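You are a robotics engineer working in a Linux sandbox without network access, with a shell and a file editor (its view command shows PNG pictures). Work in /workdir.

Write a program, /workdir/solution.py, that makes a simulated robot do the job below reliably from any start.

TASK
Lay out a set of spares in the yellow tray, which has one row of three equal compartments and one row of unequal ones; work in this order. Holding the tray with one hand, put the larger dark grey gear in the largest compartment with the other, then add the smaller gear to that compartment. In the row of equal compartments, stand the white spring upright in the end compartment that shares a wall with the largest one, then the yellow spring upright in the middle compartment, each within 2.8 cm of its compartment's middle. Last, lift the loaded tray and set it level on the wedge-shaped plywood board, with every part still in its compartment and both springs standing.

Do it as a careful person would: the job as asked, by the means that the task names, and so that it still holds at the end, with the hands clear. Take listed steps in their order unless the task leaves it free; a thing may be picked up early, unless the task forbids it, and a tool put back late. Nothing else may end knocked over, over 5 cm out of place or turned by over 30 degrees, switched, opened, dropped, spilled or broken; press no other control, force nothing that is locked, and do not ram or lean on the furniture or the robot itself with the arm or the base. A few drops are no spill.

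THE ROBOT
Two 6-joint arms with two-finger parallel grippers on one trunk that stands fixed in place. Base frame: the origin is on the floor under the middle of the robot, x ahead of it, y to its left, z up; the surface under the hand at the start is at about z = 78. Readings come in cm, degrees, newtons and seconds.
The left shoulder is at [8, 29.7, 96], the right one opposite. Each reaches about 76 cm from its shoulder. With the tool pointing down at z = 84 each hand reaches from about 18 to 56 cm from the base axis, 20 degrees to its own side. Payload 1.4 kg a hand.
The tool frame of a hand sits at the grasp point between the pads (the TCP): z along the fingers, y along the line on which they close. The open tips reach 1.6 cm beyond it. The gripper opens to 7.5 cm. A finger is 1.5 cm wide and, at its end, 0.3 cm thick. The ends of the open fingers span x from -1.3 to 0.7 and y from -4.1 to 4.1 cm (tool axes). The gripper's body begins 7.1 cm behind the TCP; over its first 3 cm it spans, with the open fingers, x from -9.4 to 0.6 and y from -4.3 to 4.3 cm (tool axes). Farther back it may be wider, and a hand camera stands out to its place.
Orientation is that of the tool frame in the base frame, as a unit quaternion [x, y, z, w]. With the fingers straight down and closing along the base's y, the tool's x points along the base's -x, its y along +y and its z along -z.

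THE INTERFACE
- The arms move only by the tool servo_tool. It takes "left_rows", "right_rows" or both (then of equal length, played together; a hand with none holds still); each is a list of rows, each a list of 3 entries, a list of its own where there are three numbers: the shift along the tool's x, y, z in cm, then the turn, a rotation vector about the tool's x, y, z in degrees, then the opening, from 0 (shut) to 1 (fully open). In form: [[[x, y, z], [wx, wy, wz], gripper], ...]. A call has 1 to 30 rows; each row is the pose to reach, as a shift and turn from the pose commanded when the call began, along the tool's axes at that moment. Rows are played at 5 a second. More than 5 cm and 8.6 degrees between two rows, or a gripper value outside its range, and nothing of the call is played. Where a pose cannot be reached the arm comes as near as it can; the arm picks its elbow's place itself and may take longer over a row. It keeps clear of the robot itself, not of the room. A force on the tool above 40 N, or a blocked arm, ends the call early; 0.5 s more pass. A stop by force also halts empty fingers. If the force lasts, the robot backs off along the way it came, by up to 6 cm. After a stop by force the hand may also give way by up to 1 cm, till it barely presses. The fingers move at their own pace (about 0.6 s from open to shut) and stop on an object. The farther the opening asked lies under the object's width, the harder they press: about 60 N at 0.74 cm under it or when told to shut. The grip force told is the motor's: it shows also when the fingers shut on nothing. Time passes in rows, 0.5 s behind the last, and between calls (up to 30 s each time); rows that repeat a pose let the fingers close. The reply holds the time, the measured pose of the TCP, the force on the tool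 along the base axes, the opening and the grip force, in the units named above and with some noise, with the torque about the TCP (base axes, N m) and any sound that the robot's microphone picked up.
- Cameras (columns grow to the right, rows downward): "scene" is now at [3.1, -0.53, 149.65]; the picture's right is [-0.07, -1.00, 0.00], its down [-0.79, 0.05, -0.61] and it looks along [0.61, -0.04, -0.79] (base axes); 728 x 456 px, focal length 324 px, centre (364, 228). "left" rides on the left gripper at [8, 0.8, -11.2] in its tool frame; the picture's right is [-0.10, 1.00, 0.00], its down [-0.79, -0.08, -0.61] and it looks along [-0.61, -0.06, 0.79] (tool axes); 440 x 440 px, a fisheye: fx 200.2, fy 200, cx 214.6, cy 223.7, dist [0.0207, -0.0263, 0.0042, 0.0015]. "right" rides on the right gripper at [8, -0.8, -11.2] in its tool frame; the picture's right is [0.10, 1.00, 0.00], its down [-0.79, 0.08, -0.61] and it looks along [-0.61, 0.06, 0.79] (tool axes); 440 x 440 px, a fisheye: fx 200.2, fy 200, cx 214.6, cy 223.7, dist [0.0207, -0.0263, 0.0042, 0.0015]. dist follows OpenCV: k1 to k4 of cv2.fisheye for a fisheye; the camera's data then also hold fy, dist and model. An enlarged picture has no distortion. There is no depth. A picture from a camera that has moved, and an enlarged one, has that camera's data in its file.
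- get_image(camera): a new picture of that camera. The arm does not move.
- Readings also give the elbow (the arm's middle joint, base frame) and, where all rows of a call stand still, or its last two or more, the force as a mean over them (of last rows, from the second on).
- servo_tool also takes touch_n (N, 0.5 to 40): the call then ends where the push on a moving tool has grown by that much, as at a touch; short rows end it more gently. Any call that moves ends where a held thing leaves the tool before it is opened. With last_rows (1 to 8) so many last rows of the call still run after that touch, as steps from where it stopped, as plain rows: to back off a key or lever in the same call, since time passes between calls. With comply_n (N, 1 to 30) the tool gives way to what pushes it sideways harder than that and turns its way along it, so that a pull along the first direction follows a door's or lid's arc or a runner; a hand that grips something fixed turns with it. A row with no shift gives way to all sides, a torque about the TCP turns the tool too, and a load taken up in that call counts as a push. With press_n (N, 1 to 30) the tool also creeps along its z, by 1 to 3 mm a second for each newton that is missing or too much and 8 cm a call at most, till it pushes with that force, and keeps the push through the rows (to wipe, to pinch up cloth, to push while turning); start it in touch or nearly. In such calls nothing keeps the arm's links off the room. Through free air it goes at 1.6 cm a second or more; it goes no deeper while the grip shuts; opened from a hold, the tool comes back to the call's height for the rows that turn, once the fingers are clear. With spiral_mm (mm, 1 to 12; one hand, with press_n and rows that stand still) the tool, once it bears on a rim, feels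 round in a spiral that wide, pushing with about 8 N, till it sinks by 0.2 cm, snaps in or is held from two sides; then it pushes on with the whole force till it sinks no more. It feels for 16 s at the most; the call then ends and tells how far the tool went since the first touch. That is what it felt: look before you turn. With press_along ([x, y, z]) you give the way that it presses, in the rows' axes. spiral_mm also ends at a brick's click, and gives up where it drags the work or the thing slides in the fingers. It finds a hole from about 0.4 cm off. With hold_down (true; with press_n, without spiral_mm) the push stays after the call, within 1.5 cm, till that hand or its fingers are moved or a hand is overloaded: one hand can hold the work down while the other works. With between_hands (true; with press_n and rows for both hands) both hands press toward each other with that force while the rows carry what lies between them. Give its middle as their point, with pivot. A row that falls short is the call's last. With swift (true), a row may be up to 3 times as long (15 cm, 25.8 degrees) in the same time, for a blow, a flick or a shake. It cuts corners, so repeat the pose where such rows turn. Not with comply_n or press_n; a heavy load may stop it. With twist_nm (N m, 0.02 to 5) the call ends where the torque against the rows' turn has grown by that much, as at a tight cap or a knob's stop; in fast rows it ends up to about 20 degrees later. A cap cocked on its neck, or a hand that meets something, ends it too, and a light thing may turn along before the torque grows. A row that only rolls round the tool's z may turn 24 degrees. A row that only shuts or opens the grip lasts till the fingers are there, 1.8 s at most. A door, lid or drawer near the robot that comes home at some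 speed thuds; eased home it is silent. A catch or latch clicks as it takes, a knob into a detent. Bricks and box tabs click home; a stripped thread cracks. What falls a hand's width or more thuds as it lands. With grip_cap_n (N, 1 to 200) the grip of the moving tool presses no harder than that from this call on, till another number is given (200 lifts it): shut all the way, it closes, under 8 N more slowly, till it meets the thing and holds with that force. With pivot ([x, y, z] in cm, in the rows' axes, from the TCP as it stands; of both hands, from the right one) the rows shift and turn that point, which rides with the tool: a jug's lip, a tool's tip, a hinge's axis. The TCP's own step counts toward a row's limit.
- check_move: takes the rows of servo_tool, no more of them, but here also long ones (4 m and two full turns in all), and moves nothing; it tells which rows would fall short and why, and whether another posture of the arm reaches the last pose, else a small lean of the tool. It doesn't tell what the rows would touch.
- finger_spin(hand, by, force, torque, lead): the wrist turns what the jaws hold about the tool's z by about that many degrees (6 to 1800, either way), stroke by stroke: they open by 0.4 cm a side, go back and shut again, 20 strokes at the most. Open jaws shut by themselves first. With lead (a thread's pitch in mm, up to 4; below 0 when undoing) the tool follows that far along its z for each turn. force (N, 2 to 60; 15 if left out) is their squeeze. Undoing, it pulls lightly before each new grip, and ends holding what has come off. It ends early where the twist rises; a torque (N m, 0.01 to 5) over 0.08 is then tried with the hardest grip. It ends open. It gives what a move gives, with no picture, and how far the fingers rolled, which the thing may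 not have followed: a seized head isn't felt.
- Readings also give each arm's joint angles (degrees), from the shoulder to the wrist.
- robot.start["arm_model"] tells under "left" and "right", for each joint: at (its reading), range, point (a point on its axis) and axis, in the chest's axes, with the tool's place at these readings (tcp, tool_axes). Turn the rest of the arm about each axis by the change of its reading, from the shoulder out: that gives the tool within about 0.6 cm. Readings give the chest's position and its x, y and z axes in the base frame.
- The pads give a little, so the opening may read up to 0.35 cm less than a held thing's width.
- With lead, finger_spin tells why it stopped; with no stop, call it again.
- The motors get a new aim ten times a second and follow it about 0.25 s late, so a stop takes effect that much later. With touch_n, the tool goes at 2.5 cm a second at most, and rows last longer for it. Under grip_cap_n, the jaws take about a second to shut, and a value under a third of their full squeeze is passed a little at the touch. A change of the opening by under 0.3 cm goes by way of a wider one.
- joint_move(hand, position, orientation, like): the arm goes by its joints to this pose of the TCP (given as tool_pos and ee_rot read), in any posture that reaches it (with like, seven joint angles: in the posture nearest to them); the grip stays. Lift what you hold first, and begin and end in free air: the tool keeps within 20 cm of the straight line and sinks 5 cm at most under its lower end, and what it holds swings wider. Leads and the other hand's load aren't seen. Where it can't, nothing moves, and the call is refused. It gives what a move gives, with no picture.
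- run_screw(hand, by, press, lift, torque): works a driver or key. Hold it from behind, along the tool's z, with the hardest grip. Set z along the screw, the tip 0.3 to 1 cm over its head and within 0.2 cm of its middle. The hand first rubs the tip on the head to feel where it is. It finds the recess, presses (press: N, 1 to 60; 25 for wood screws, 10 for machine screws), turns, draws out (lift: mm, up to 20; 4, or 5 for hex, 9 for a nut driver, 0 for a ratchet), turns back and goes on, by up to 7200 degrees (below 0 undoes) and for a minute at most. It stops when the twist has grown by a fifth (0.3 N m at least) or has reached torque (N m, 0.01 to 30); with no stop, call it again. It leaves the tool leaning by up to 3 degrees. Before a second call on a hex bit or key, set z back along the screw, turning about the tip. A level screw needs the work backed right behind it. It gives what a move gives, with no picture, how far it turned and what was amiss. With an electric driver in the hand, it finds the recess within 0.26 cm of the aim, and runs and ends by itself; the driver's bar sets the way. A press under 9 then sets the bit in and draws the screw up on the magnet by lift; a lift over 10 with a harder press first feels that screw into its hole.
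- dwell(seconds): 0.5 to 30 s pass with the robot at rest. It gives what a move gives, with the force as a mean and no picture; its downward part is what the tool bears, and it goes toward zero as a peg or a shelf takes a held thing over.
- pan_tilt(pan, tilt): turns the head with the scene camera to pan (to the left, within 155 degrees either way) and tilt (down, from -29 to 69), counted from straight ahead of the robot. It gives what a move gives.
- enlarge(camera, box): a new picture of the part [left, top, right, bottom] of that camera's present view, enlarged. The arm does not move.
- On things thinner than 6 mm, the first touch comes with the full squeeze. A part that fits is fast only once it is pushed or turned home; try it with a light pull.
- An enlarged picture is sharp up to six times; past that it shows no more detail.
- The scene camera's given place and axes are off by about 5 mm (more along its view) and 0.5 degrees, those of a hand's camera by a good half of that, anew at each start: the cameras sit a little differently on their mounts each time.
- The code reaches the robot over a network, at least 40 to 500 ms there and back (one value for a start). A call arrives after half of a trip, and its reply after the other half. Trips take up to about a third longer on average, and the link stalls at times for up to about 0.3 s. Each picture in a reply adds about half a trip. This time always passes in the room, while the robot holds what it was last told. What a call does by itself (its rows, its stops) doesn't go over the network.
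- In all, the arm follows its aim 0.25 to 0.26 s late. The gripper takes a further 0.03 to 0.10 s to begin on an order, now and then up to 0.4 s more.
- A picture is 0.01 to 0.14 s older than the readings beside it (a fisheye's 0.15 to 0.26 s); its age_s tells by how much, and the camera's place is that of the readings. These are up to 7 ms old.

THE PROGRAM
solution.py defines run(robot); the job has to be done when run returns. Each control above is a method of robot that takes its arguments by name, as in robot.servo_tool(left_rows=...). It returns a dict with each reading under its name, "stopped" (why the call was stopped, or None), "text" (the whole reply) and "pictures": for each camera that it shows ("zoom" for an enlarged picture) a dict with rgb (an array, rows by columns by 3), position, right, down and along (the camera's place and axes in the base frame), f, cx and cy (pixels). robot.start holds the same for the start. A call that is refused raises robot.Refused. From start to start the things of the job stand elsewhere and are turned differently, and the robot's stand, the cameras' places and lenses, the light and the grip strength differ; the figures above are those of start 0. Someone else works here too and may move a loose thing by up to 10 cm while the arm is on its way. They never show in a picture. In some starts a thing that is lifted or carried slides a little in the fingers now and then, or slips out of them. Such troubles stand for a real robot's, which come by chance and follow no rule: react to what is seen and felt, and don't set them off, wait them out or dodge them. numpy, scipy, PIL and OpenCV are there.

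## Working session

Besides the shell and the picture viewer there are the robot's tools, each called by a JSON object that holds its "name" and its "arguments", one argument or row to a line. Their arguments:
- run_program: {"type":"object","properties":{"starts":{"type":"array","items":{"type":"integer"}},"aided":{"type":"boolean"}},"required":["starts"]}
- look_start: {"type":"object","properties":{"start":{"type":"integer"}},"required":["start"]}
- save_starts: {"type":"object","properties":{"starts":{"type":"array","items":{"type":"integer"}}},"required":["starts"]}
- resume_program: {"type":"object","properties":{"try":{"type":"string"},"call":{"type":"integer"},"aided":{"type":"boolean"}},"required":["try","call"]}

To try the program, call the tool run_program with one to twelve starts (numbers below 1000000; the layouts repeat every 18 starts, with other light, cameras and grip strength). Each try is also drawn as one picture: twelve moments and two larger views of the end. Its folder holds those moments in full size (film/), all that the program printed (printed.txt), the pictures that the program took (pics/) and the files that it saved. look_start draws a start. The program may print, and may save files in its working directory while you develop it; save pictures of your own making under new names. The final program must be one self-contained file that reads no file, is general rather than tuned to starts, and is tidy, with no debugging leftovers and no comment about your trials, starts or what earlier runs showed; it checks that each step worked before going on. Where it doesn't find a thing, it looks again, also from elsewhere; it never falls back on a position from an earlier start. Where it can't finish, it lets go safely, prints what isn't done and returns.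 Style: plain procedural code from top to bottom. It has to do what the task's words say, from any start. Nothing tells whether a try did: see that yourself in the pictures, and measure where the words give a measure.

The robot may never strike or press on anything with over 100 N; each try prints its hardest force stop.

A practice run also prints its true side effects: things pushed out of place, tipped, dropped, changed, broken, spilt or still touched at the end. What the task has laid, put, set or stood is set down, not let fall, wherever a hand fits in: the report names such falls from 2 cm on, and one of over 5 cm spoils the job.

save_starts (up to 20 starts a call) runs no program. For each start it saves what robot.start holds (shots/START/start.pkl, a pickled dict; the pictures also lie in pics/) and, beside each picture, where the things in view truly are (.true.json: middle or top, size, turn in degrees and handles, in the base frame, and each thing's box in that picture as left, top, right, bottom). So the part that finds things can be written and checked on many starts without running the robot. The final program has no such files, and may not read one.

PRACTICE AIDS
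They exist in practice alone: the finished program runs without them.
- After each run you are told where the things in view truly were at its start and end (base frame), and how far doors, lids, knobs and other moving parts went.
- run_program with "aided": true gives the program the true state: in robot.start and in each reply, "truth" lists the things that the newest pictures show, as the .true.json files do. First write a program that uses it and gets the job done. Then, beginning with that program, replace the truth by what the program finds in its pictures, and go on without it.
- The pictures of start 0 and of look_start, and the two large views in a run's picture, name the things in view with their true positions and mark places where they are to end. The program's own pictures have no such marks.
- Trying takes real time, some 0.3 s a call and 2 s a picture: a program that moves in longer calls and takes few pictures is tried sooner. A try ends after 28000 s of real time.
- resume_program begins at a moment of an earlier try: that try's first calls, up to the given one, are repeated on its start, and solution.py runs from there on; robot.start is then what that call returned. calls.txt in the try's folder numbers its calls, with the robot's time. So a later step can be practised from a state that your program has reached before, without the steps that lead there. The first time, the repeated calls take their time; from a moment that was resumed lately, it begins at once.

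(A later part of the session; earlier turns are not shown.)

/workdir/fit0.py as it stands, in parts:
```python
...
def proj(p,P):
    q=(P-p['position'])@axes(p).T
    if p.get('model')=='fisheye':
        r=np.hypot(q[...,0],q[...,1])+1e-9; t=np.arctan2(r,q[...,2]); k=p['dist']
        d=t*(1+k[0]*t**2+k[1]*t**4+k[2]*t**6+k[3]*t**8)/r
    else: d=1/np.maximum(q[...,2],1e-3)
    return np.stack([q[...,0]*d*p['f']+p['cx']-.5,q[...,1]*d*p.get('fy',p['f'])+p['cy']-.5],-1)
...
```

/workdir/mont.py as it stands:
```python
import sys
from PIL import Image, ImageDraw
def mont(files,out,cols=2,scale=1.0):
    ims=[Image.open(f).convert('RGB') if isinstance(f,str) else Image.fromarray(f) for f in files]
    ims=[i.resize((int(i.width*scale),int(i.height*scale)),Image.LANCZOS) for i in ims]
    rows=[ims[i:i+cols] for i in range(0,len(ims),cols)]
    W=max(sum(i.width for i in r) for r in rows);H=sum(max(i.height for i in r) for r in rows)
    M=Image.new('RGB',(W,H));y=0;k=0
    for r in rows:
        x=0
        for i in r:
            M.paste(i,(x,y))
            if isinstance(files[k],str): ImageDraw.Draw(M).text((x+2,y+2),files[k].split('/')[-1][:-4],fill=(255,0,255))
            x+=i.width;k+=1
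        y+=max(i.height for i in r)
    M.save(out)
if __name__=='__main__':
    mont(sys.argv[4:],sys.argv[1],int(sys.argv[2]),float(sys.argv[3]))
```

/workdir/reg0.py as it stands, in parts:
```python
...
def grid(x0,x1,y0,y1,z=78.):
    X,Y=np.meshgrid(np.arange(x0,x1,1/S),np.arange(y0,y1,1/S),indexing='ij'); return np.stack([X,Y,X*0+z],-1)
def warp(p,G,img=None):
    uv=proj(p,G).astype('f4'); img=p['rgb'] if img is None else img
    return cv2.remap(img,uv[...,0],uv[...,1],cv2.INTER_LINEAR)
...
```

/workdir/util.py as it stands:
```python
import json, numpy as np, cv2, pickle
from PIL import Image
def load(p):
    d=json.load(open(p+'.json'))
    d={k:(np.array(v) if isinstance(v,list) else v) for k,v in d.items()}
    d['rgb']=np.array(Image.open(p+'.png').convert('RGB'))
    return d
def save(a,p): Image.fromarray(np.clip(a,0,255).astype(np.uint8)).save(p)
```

{"name": "run_program", "arguments": {
  "starts": [0,1,2,3,4,5,6,7,8],
  "aided": true
}}

```text
start 0: the program ran to its end; ended at 16 s after 19 calls; force stops 0; side effects: none; picture: runs/006_start0/film.png
truly, at the start (base frame, cm): pinion gear middle [34.6, 7.9, 78.7], turned 13.0 degrees; parts tray middle [54.1, 19.7, 79.5], turned -151.0 degrees; parts tray large compartment top [49.1, 20.6, 78.2], turned -151.0 degrees; pinion gear middle [56.3, 34.3, 78.7], turned -122.0 degrees; shock spring middle [50.5, 37.4, 80.2], turned 88.0 degrees; parts tray top [54.1, 19.7, 78.4], turned -151.0 degrees; shock spring middle [40.5, 41.3, 80.2], turned -156.0 degrees; plywood offcut middle [41.5, -21.8, 78.4], turned 19.0 degrees; hex driver middle [75.3, -42.0, 79.2], turned -2.0 degrees; insulating tape middle [46.0, 49.7, 78.9], turned -90.0 degrees; hex driver middle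 [75.0, -45.2, 79.2], turned 1.0 degrees; hex driver middle [74.7, -48.4, 79.2], turned 4.0 degrees; rear left wheel middle [77.2, -17.6, 88.0], turned -90.0 degrees; rear left tyre warmer middle [77.2, -17.6, 87.9], turned -90.0 degrees; wheel wrench middle [71.0, -56.0, 79.3], turned -6.0 degrees
truly, at the end (base frame, cm): pinion gear middle [34.6, 7.9, 78.7], turned 13.0 degrees; parts tray middle [54.1, 19.7, 79.5], turned -151.0 degrees; parts tray large compartment top [49.1, 20.6, 78.2], turned -151.0 degrees; pinion gear middle [56.3, 34.3, 78.7], turned -122.0 degrees; shock spring middle [50.5, 37.4, 80.2], turned 88.0 degrees; parts tray top [54.1, 19.7, 78.4], turned -151.0 degrees; shock spring middle [40.5, 41.3, 80.2], turned -156.0 degrees; plywood offcut middle [41.5, -21.8, 78.4], turned 19.0 degrees; insulating tape middle [46.0, 49.7, 78.9], turned -90.0 degrees; dry grass stalk middle [69.7, -24.7, 78.4], turned -112.0 degrees; plastic shaving middle [73.1, -22.5, 78.4], turned -112.0 degrees; rear left wheel nut middle [75.0, -17.6, 88.0], turned -90.0 degrees; front left wheel nut middle [75.0, 15.4, 88.0], turned -90.0 degrees; hex driver middle [75.3, -42.0, 79.2], turned -2.0 degrees; rear left wheel middle [77.2, -17.6, 88.0], turned -90.0 degrees; rear left tyre warmer middle [77.2, -17.6, 87.9], turned -90.0 degrees
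truly, parts that move: front left steering knuckle turns from -18 (shut) to 18 (open) degrees: 0 at the start, 0 to 0 on the way, 0 at the end; motor fan rotor turns from 0 (shut) to 360 (open) degrees: 0 at the start, 0 to 0 on the way, 0 at the end; front left wheel hub turns from 0 (shut) to 360 (open) degrees: -0 at the start, -0 to -0 on the way, -0 at the end

start 1: the program ran to its end; ended at 14 s after 18 calls; force stops 0; side effects: none; picture: runs/006_start1/film.png
truly, at the start (base frame, cm): pinion gear middle [45.9, -19.6, 78.7], turned -100.0 degrees; parts tray middle [59.6, -15.0, 79.5], turned 65.0 degrees; parts tray large compartment top [64.1, -12.8, 78.2], turned 65.0 degrees; pinion gear middle [49.3, 12.0, 78.7], turned -85.0 degrees; shock spring middle [49.6, 3.0, 80.2], turned 51.0 degrees; parts tray top [59.6, -15.0, 78.4], turned 65.0 degrees; shock spring middle [43.3, -0.3, 80.2], turned 172.0 degrees; plywood offcut middle [52.0, -48.1, 78.4], turned 74.0 degrees; insulating tape middle [51.0, 26.5, 78.9], turned -90.0 degrees
truly, at the end (base frame, cm): pinion gear middle [45.9, -19.6, 78.7], turned -100.0 degrees; parts tray middle [59.6, -15.0, 79.5], turned 65.0 degrees; parts tray large compartment top [64.1, -12.8, 78.2], turned 65.0 degrees; pinion gear middle [49.3, 12.0, 78.7], turned -85.0 degrees; shock spring middle [49.6, 3.0, 80.2], turned 51.0 degrees; parts tray top [59.6, -15.0, 78.4], turned 65.0 degrees; shock spring middle [43.3, -0.3, 80.2], turned 172.0 degrees; plywood offcut middle [52.0, -48.1, 78.4], turned 74.0 degrees; insulating tape middle [51.0, 26.5, 78.9], turned -90.0 degrees; dry grass stalk middle [74.7, -24.8, 78.4], turned -112.0 degrees; plastic shaving middle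 [78.1, -22.5, 78.4], turned -112.0 degrees; rear left wheel nut middle [80.0, -17.6, 88.0], turned -90.0 degrees; hex driver middle [80.3, -42.0, 79.2], turned -2.0 degrees; front left wheel nut middle [80.0, 15.4, 88.0], turned -90.0 degrees; hex driver middle [80.0, -45.2, 79.2], turned 1.0 degrees; rear left wheel middle [82.2, -17.6, 88.0], turned -90.0 degrees
truly, parts that move: front left steering knuckle turns from -18 (shut) to 18 (open) degrees: 0 at the start, 0 to 0 on the way, 0 at the end; front left wheel hub turns from 0 (shut) to 360 (open) degrees: -0 at the start, -0 to -0 on the way, -0 at the end

start 2: the program ran to its end; ended at 13 s after 18 calls; force stops 0; side effects: none; picture: runs/006_start2/film.png
truly, at the start (base frame, cm): pinion gear middle [58.9, -23.9, 78.7], turned 107.0 degrees; parts tray middle [48.9, -10.6, 79.5], turned -9.0 degrees; parts tray large compartment top [52.3, -14.4, 78.2], turned -9.0 degrees; pinion gear middle [64.4, 7.8, 78.7], turned -131.0 degrees; shock spring middle [59.9, 16.1, 80.2], turned -77.0 degrees; parts tray top [48.9, -10.6, 78.4], turned -9.0 degrees; shock spring middle [43.3, 6.8, 80.2], turned -152.0 degrees; plywood offcut middle [56.6, -43.1, 78.4], turned 3.0 degrees; insulating tape middle [51.0, 21.9, 78.9], turned -90.0 degrees
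truly, at the end (base frame, cm): pinion gear middle [58.9, -23.9, 78.7], turned 107.0 degrees; parts tray middle [48.9, -10.6, 79.5], turned -9.0 degrees; parts tray large compartment top [52.3, -14.4, 78.2], turned -9.0 degrees; pinion gear middle [64.4, 7.8, 78.7], turned -131.0 degrees; shock spring middle [59.9, 16.1, 80.2], turned -77.0 degrees; parts tray top [48.9, -10.6, 78.4], turned -9.0 degrees; shock spring middle [43.3, 6.8, 80.2], turned -152.0 degrees; plywood offcut middle [56.6, -43.1, 78.4], turned 3.0 degrees; insulating tape middle [51.0, 21.9, 78.9], turned -90.0 degrees; dry grass stalk middle [74.7, -29.8, 78.4], turned -112.0 degrees; plastic shaving middle [78.1, -27.5, 78.4], turned -112.0 degrees; rear left wheel nut middle [80.0, -22.6, 88.0], turned -90.0 degrees; rear left wheel middle [82.2, -22.6, 88.0], turned -90.0 degrees; rear left tyre warmer middle [82.1, -22.6, 87.9], turned -90.0 degrees; hex driver middle [80.3, -47.0, 79.2], turned -2.0 degrees; front left wheel nut middle [80.0, 10.4, 88.0], turned -90.0 degrees
truly, parts that move: front left steering knuckle turns from -18 (shut) to 18 (open) degrees: 0 at the start, 0 to 0 on the way, 0 at the end; rear left body pad turns from -12 (shut) to 12 (open) degrees: -0 at the start, -0 to -0 on the way, -0 at the end

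start 3: the program ran to its end; ended at 15 s after 18 calls; force stops 0; side effects: none; picture: runs/006_start3/film.png
truly, at the start (base frame, cm): pinion gear middle [49.8, -26.7, 78.7], turned -73.0 degrees; parts tray middle [53.7, -9.1, 79.5], turned -117.0 degrees; parts tray large compartment top [49.1, -11.1, 78.2], turned -117.0 degrees; pinion gear middle [59.8, 11.5, 78.7], turned 72.0 degrees; shock spring middle [56.8, 20.8, 80.2], turned 149.0 degrees; parts tray top [53.7, -9.1, 78.4], turned -117.0 degrees; shock spring middle [52.8, 13.3, 80.2], turned 124.0 degrees; plywood offcut middle [55.9, -45.8, 78.4], turned 155.0 degrees; insulating tape middle [51.0, 30.6, 78.9], turned -90.0 degrees
truly, at the end (base frame, cm): pinion gear middle [49.8, -26.7, 78.7], turned -73.0 degrees; parts tray middle [53.7, -9.1, 79.5], turned -117.0 degrees; parts tray large compartment top [49.1, -11.1, 78.2], turned -117.0 degrees; pinion gear middle [59.8, 11.5, 78.7], turned 72.0 degrees; shock spring middle [56.8, 20.8, 80.2], turned 149.0 degrees; parts tray top [53.7, -9.1, 78.4], turned -117.0 degrees; shock spring middle [52.8, 13.3, 80.2], turned 124.0 degrees; plywood offcut middle [55.9, -45.8, 78.4], turned 155.0 degrees; insulating tape middle [51.0, 30.6, 78.9], turned -90.0 degrees; dry grass stalk middle [74.7, -19.8, 78.4], turned -112.0 degrees; hex driver middle [80.3, -37.0, 79.2], turned -2.0 degrees; front left wheel nut middle [80.0, 20.4, 88.0], turned -90.0 degrees; hex driver middle [80.0, -40.2, 79.2], turned 1.0 degrees; plastic shaving middle [78.1, -17.5, 78.4], turned -112.0 degrees; hex driver middle [79.7, -43.4, 79.2], turned 4.0 degrees; front left wheel middle [82.2, 20.4, 88.0], turned -90.0 degrees
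truly, parts that move: front left steering knuckle turns from -18 (shut) to 18 (open) degrees: 0 at the start, 0 to 0 on the way, 0 at the end; front left wheel hub turns from 0 (shut) to 360 (open) degrees: -0 at the start, -0 to -0 on the way, -0 at the end

start 4: the program ran to its end; ended at 10 s after 18 calls; force stops 0; side effects: none; picture: runs/006_start4/film.png
truly, at the start (base frame, cm): pinion gear middle [39.4, -0.5, 78.7], turned -77.0 degrees; parts tray middle [45.8, 14.6, 79.5], turned 52.0 degrees; parts tray large compartment top [50.7, 15.7, 78.2], turned 52.0 degrees; pinion gear middle [44.9, 38.0, 78.7], turned 27.0 degrees; shock spring middle [60.8, 19.8, 80.2], turned -148.0 degrees; parts tray top [45.8, 14.6, 78.4], turned 52.0 degrees; shock spring middle [57.4, 32.4, 80.2], turned -112.0 degrees; plywood offcut middle [49.0, -24.1, 78.4], turned 152.0 degrees; insulating tape middle [51.0, 46.3, 78.9], turned -90.0 degrees
truly, at the end (base frame, cm): pinion gear middle [39.4, -0.5, 78.7], turned -77.0 degrees; parts tray middle [45.8, 14.6, 79.5], turned 52.0 degrees; parts tray large compartment top [50.7, 15.7, 78.2], turned 52.0 degrees; pinion gear middle [44.9, 38.0, 78.7], turned 27.0 degrees; shock spring middle [60.8, 19.8, 80.2], turned -148.0 degrees; parts tray top [45.8, 14.6, 78.4], turned 52.0 degrees; shock spring middle [57.4, 32.4, 80.2], turned -112.0 degrees; plywood offcut middle [49.0, -24.1, 78.4], turned 152.0 degrees; insulating tape middle [51.0, 46.3, 78.9], turned -90.0 degrees; dry grass stalk middle [74.7, -24.8, 78.4], turned -112.0 degrees; plastic shaving middle [78.1, -22.5, 78.4], turned -112.0 degrees; rear left wheel nut middle [80.0, -17.6, 88.0], turned -90.0 degrees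; hex driver middle [80.3, -42.0, 79.2], turned -2.0 degrees; front left wheel nut middle [80.0, 15.4, 88.0], turned -90.0 degrees; hex driver middle [80.0, -45.2, 79.2], turned 1.0 degrees; rear left wheel middle [82.2, -17.6, 88.0], turned -90.0 degrees
truly, parts that move: front left steering knuckle turns from -18 (shut) to 18 (open) degrees: 0 at the start, 0 to 0 on the way, 0 at the end

start 5: the program ran to its end; ended at 15 s after 18 calls; force stops 0; side effects: none; picture: runs/006_start5/film.png
truly, at the start (base frame, cm): pinion gear middle [51.0, -15.0, 78.7], turned -90.0 degrees; parts tray middle [53.8, -2.5, 79.5], turned 22.0 degrees; parts tray large compartment top [58.6, -4.1, 78.2], turned 22.0 degrees; pinion gear middle [62.4, 36.0, 78.7], turned 128.0 degrees; shock spring middle [54.9, 13.2, 80.2], turned -54.0 degrees; parts tray top [53.8, -2.5, 78.4], turned 22.0 degrees; shock spring middle [46.8, 27.0, 80.2], turned 51.0 degrees; plywood offcut middle [58.0, -34.5, 78.4], turned 158.0 degrees
truly, at the end (base frame, cm): pinion gear middle [51.0, -15.0, 78.7], turned -90.0 degrees; parts tray middle [53.8, -2.5, 79.5], turned 22.0 degrees; parts tray large compartment top [58.6, -4.1, 78.2], turned 22.0 degrees; pinion gear middle [62.4, 36.0, 78.7], turned 128.0 degrees; shock spring middle [54.9, 13.2, 80.2], turned -54.0 degrees; parts tray top [53.8, -2.5, 78.4], turned 22.0 degrees; shock spring middle [46.8, 27.0, 80.2], turned 51.0 degrees; plywood offcut middle [58.0, -34.5, 78.4], turned 158.0 degrees; insulating tape middle [56.0, 35.3, 78.9], turned -90.0 degrees; dry grass stalk middle [79.7, -19.8, 78.4], turned -112.0 degrees; hex driver middle [85.3, -37.0, 79.2], turned -2.0 degrees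; hex driver middle [85.0, -40.2, 79.2], turned 1.0 degrees; front left wheel nut middle [85.0, 20.4, 88.0], turned -90.0 degrees; hex driver middle [84.7, -43.4, 79.2], turned 4.0 degrees; plastic shaving middle [83.1, -17.5, 78.4], turned -112.0 degrees; front left wheel middle [87.2, 20.4, 88.0], turned -90.0 degrees
truly, parts that move: front left steering knuckle turns from -18 (shut) to 18 (open) degrees: 0 at the start, 0 to 0 on the way, 0 at the end

start 6: the program ran to its end; ended at 10 s after 19 calls; force stops 0; side effects: none; picture: runs/006_start6/film.png
truly, at the start (base frame, cm): pinion gear middle [37.8, 6.1, 78.7], turned -97.0 degrees; parts tray middle [45.3, 26.1, 79.5], turned 28.0 degrees; parts tray large compartment top [50.3, 25.1, 78.2], turned 28.0 degrees; pinion gear middle [38.2, 53.6, 78.7], turned 40.0 degrees; shock spring middle [55.6, 44.8, 80.2], turned 2.0 degrees; parts tray top [45.3, 26.1, 78.4], turned 28.0 degrees; shock spring middle [49.6, 44.3, 80.2], turned 171.0 degrees; plywood offcut middle [50.3, -13.4, 78.4], turned -154.0 degrees; insulating tape middle [46.0, 57.9, 78.9], turned -90.0 degrees; hex driver middle [75.3, -37.0, 79.2], turned -2.0 degrees; hex driver middle [75.0, -40.2, 79.2], turned 1.0 degrees; hex driver middle [74.7, -43.4, 79.2], turned 4.0 degrees; wheel wrench middle [71.0, -51.0, 79.3], turned -6.0 degrees; rear left wheel nut middle [75.0, -12.6, 88.0], turned -90.0 degrees; rear left wheel middle [77.2, -12.6, 88.0], turned -90.0 degrees; rear left tyre warmer middle [77.2, -12.6, 87.9], turned -90.0 degrees
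truly, at the end (base frame, cm): pinion gear middle [37.8, 6.1, 78.7], turned -97.0 degrees; parts tray middle [45.3, 26.1, 79.5], turned 28.0 degrees; parts tray large compartment top [50.3, 25.1, 78.2], turned 28.0 degrees; pinion gear middle [38.2, 53.6, 78.7], turned 40.0 degrees; shock spring middle [55.6, 44.8, 80.2], turned 2.0 degrees; parts tray top [45.3, 26.1, 78.4], turned 28.0 degrees; shock spring middle [49.6, 44.3, 80.2], turned 171.0 degrees; plywood offcut middle [50.3, -13.4, 78.4], turned -154.0 degrees; dry grass stalk middle [69.7, -19.7, 78.4], turned -112.0 degrees; hex driver middle [75.3, -37.0, 79.2], turned -2.0 degrees; front left wheel nut middle [75.0, 20.4, 88.0], turned -90.0 degrees; hex driver middle [75.0, -40.2, 79.2], turned 1.0 degrees; plastic shaving middle [73.1, -17.5, 78.4], turned -112.0 degrees; front left wheel middle [77.2, 20.4, 88.0], turned -90.0 degrees; hex driver middle [74.7, -43.4, 79.2], turned 4.0 degrees; front left tyre warmer middle [77.2, 20.4, 87.9], turned -90.0 degrees
truly, parts that move: rear left body pad turns from -12 (shut) to 12 (open) degrees: -0 at the start, -0 to -0 on the way, -0 at the end; front left steering knuckle turns from -18 (shut) to 18 (open) degrees: 0 at the start, 0 to 0 on the way, 0 at the end; front left body pad turns from -12 (shut) to 12 (open) degrees: -0 at the start, -0 to -0 on the way, -0 at the end; motor fan rotor turns from 0 (shut) to 360 (open) degrees: 0 at the start, 0 to 0 on the way, 0 at the end

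start 7: the program ran to its end; ended at 9 s after 18 calls; force stops 0; side effects: none; picture: runs/006_start7/film.png
truly, at the start (base frame, cm): pinion gear middle [46.6, -2.3, 78.7], turned -65.0 degrees; parts tray middle [57.5, 0.9, 79.5], turned -80.0 degrees; parts tray large compartment top [55.0, -3.5, 78.2], turned -80.0 degrees; pinion gear middle [52.6, 23.3, 78.7], turned -171.0 degrees; shock spring middle [52.5, 34.5, 80.2], turned 178.0 degrees; parts tray top [57.5, 0.9, 78.4], turned -80.0 degrees; shock spring middle [49.7, 18.1, 80.2], turned -29.0 degrees; plywood offcut middle [42.7, -29.9, 78.4], turned -137.0 degrees; insulating tape middle [46.0, 42.3, 78.9], turned -90.0 degrees
truly, at the end (base frame, cm): pinion gear middle [46.6, -2.3, 78.7], turned -65.0 degrees; parts tray middle [57.5, 0.9, 79.5], turned -80.0 degrees; parts tray large compartment top [55.0, -3.5, 78.2], turned -80.0 degrees; pinion gear middle [52.6, 23.3, 78.7], turned -171.0 degrees; shock spring middle [52.5, 34.5, 80.2], turned 178.0 degrees; parts tray top [57.5, 0.9, 78.4], turned -80.0 degrees; shock spring middle [49.7, 18.1, 80.2], turned -29.0 degrees; plywood offcut middle [42.7, -29.9, 78.4], turned -137.0 degrees; insulating tape middle [46.0, 42.3, 78.9], turned -90.0 degrees; dry grass stalk middle [69.7, -24.7, 78.4], turned -112.0 degrees; plastic shaving middle [73.1, -22.5, 78.4], turned -112.0 degrees; rear left wheel nut middle [75.0, -17.6, 88.0], turned -90.0 degrees; front left wheel nut middle [75.0, 15.4, 88.0], turned -90.0 degrees; hex driver middle [75.3, -42.0, 79.2], turned -2.0 degrees; rear left wheel hub middle [76.2, -17.6, 88.0], turned to 0.0 degrees (shut 0.0, open 360.0); rear left wheel middle [77.2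, -17.6, 88.0], turned -90.0 degrees
truly, parts that move: motor fan rotor turns from 0 (shut) to 360 (open) degrees: 0 at the start, 0 to 0 on the way, 0 at the end; front left wheel hub turns from 0 (shut) to 360 (open) degrees: -0 at the start, -0 to -0 on the way, -0 at the end; rear left wheel hub turns from 0 (shut) to 360 (open) degrees: 0 at the start, 0 to 0 on the way, 0 at the end

start 8: the program ran to its end; ended at 16 s after 18 calls; force stops 0; side effects: none; picture: runs/006_start8/film.png
truly, at the start (base frame, cm): pinion gear middle [37.4, -0.7, 78.7], turned 151.0 degrees; parts tray middle [51.2, 10.2, 79.5], turned -153.0 degrees; parts tray large compartment top [46.3, 11.2, 78.2], turned -153.0 degrees; pinion gear middle [44.8, 27.1, 78.7], turned 115.0 degrees; shock spring middle [45.4, 31.5, 80.2], turned 16.0 degrees; parts tray top [51.2, 10.2, 78.4], turned -153.0 degrees; shock spring middle [39.4, 41.8, 80.2], turned -63.0 degrees; plywood offcut middle [43.3, -20.2, 78.4], turned -135.0 degrees; insulating tape middle [46.0, 47.2, 78.9], turned -90.0 degrees
truly, at the end (base frame, cm): pinion gear middle [37.4, -0.7, 78.7], turned 151.0 degrees; parts tray middle [51.2, 10.2, 79.5], turned -153.0 degrees; parts tray large compartment top [46.3, 11.2, 78.2], turned -153.0 degrees; pinion gear middle [44.8, 27.1, 78.7], turned 115.0 degrees; shock spring middle [45.4, 31.5, 80.2], turned 16.0 degrees; parts tray top [51.2, 10.2, 78.4], turned -153.0 degrees; shock spring middle [39.4, 41.8, 80.2], turned -63.0 degrees; plywood offcut middle [43.3, -20.2, 78.4], turned -135.0 degrees; insulating tape middle [46.0, 47.2, 78.9], turned -90.0 degrees; dry grass stalk middle [69.7, -24.8, 78.4], turned -112.0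 degrees; plastic shaving middle [73.1, -22.5, 78.4], turned -112.0 degrees; rear left wheel nut middle [75.0, -17.6, 88.0], turned -90.0 degrees; front left wheel nut middle [75.0, 15.4, 88.0], turned -90.0 degrees; hex driver middle [75.3, -42.0, 79.2], turned -2.0 degrees; rear left wheel hub middle [76.2, -17.6, 88.0], turned to 0.0 degrees (shut 0.0, open 360.0); rear left wheel middle [77.2, -17.6, 88.0], turned -90.0 degrees
truly, parts that move: motor fan rotor turns from 0 (shut) to 360 (open) degrees: 0 at the start, 0 to 0 on the way, 0 at the end; rear left wheel hub turns from 0 (shut) to 360 (open) degrees: 0 at the start, 0 to 0 on the way, 0 at the end
```

```bash
cd /workdir; python3 -c "
from reg0 import *
import reg0
from mont import mont
reg0.S=5.0
ims=[];tips=[]
for s in range(9):
    D=pickle.load(open(f'runs/006_start{s}/log.pkl','rb'))
    G=grid(28,80,-72,72); M=np.zeros(G.shape,'u1')
    for t in D['tiles']:
        im=warp(t,G); ok=warp(t,G,np.full((456,728),255,'u1'))==255; M[ok]=im[ok]
    ims.append(M[::-1,::-1])
    for l in D['hand']:
        h=l['h'];piv=np.array(l['r'][h+'_tool_pos']);R=Rot.from_quat(l['r'][h+'_ee_rot']).as_matrix();im=l['zoom']['rgb'].copy()
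        for u in proj(l['zoom'],np.array([[x,y,z] for x,z in ((.6,1.6),(-.6,1.6),(.6,0),(.6,-2),(.6,-4),(0,0)) for y in (-3.745,3.745)])@R.T+piv): cv2.circle(im,(int(round(u[0])),int(round(u[1]))),2,(255,0,0),-1)
        tips.append(im[40:340])
mont([ims[i] for i in (0,1,2,5,6,8)],'v/a.png',2);mont(tips[0:12:2][:3]+tips[1:12:2][:3],'v/b.png',3)
"
```

```text
(no output)
```

View /workdir/v/a.png

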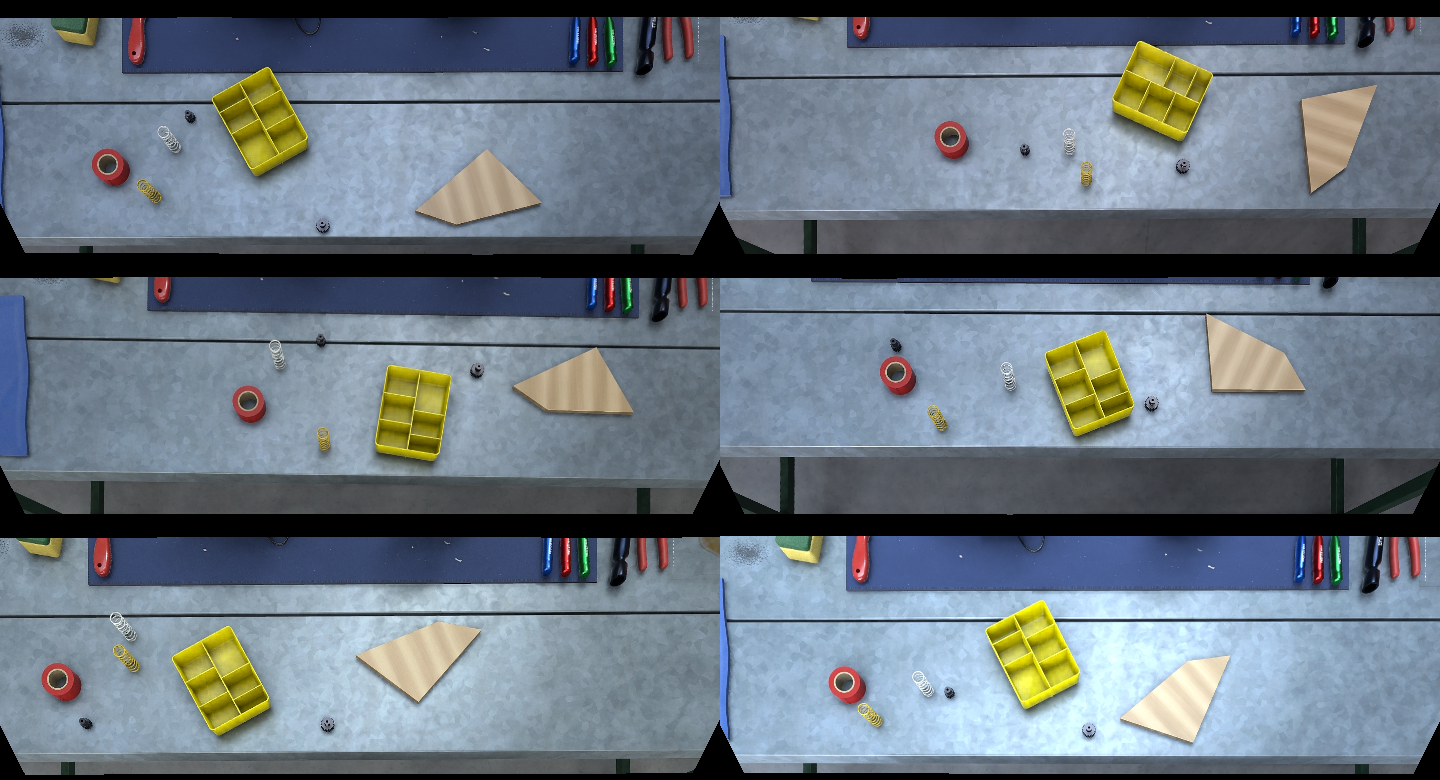

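View /workdir/v/b.png

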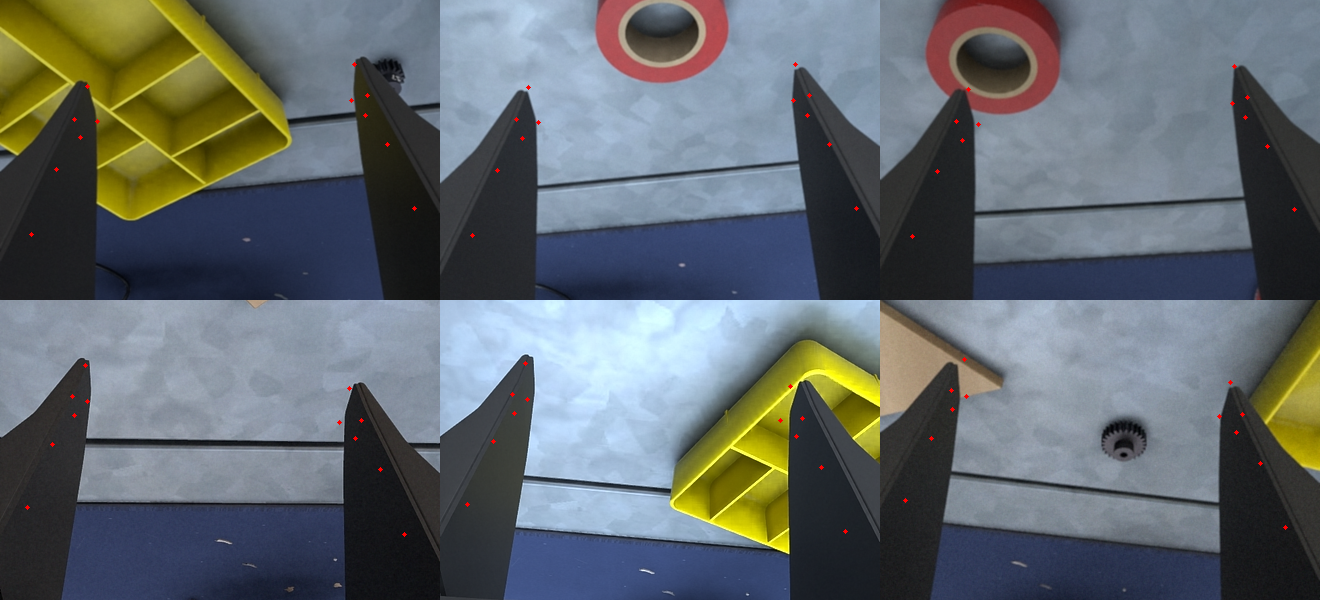

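```bash
cd /workdir
python3 -c "
from util import *
from mont import mont
ims=[]
for s in range(9):
    D=pickle.load(open(f'runs/006_start{s}/log.pkl','rb'))
    ims.append([p['rgb'][148:308,284:444] for t,p in D['close'] if t['name']!='parts tray'])
mont([ims[s][k] for k in range(4) for s in range(9)],'v/a.png',9)
"
```

```text
(no output)
```

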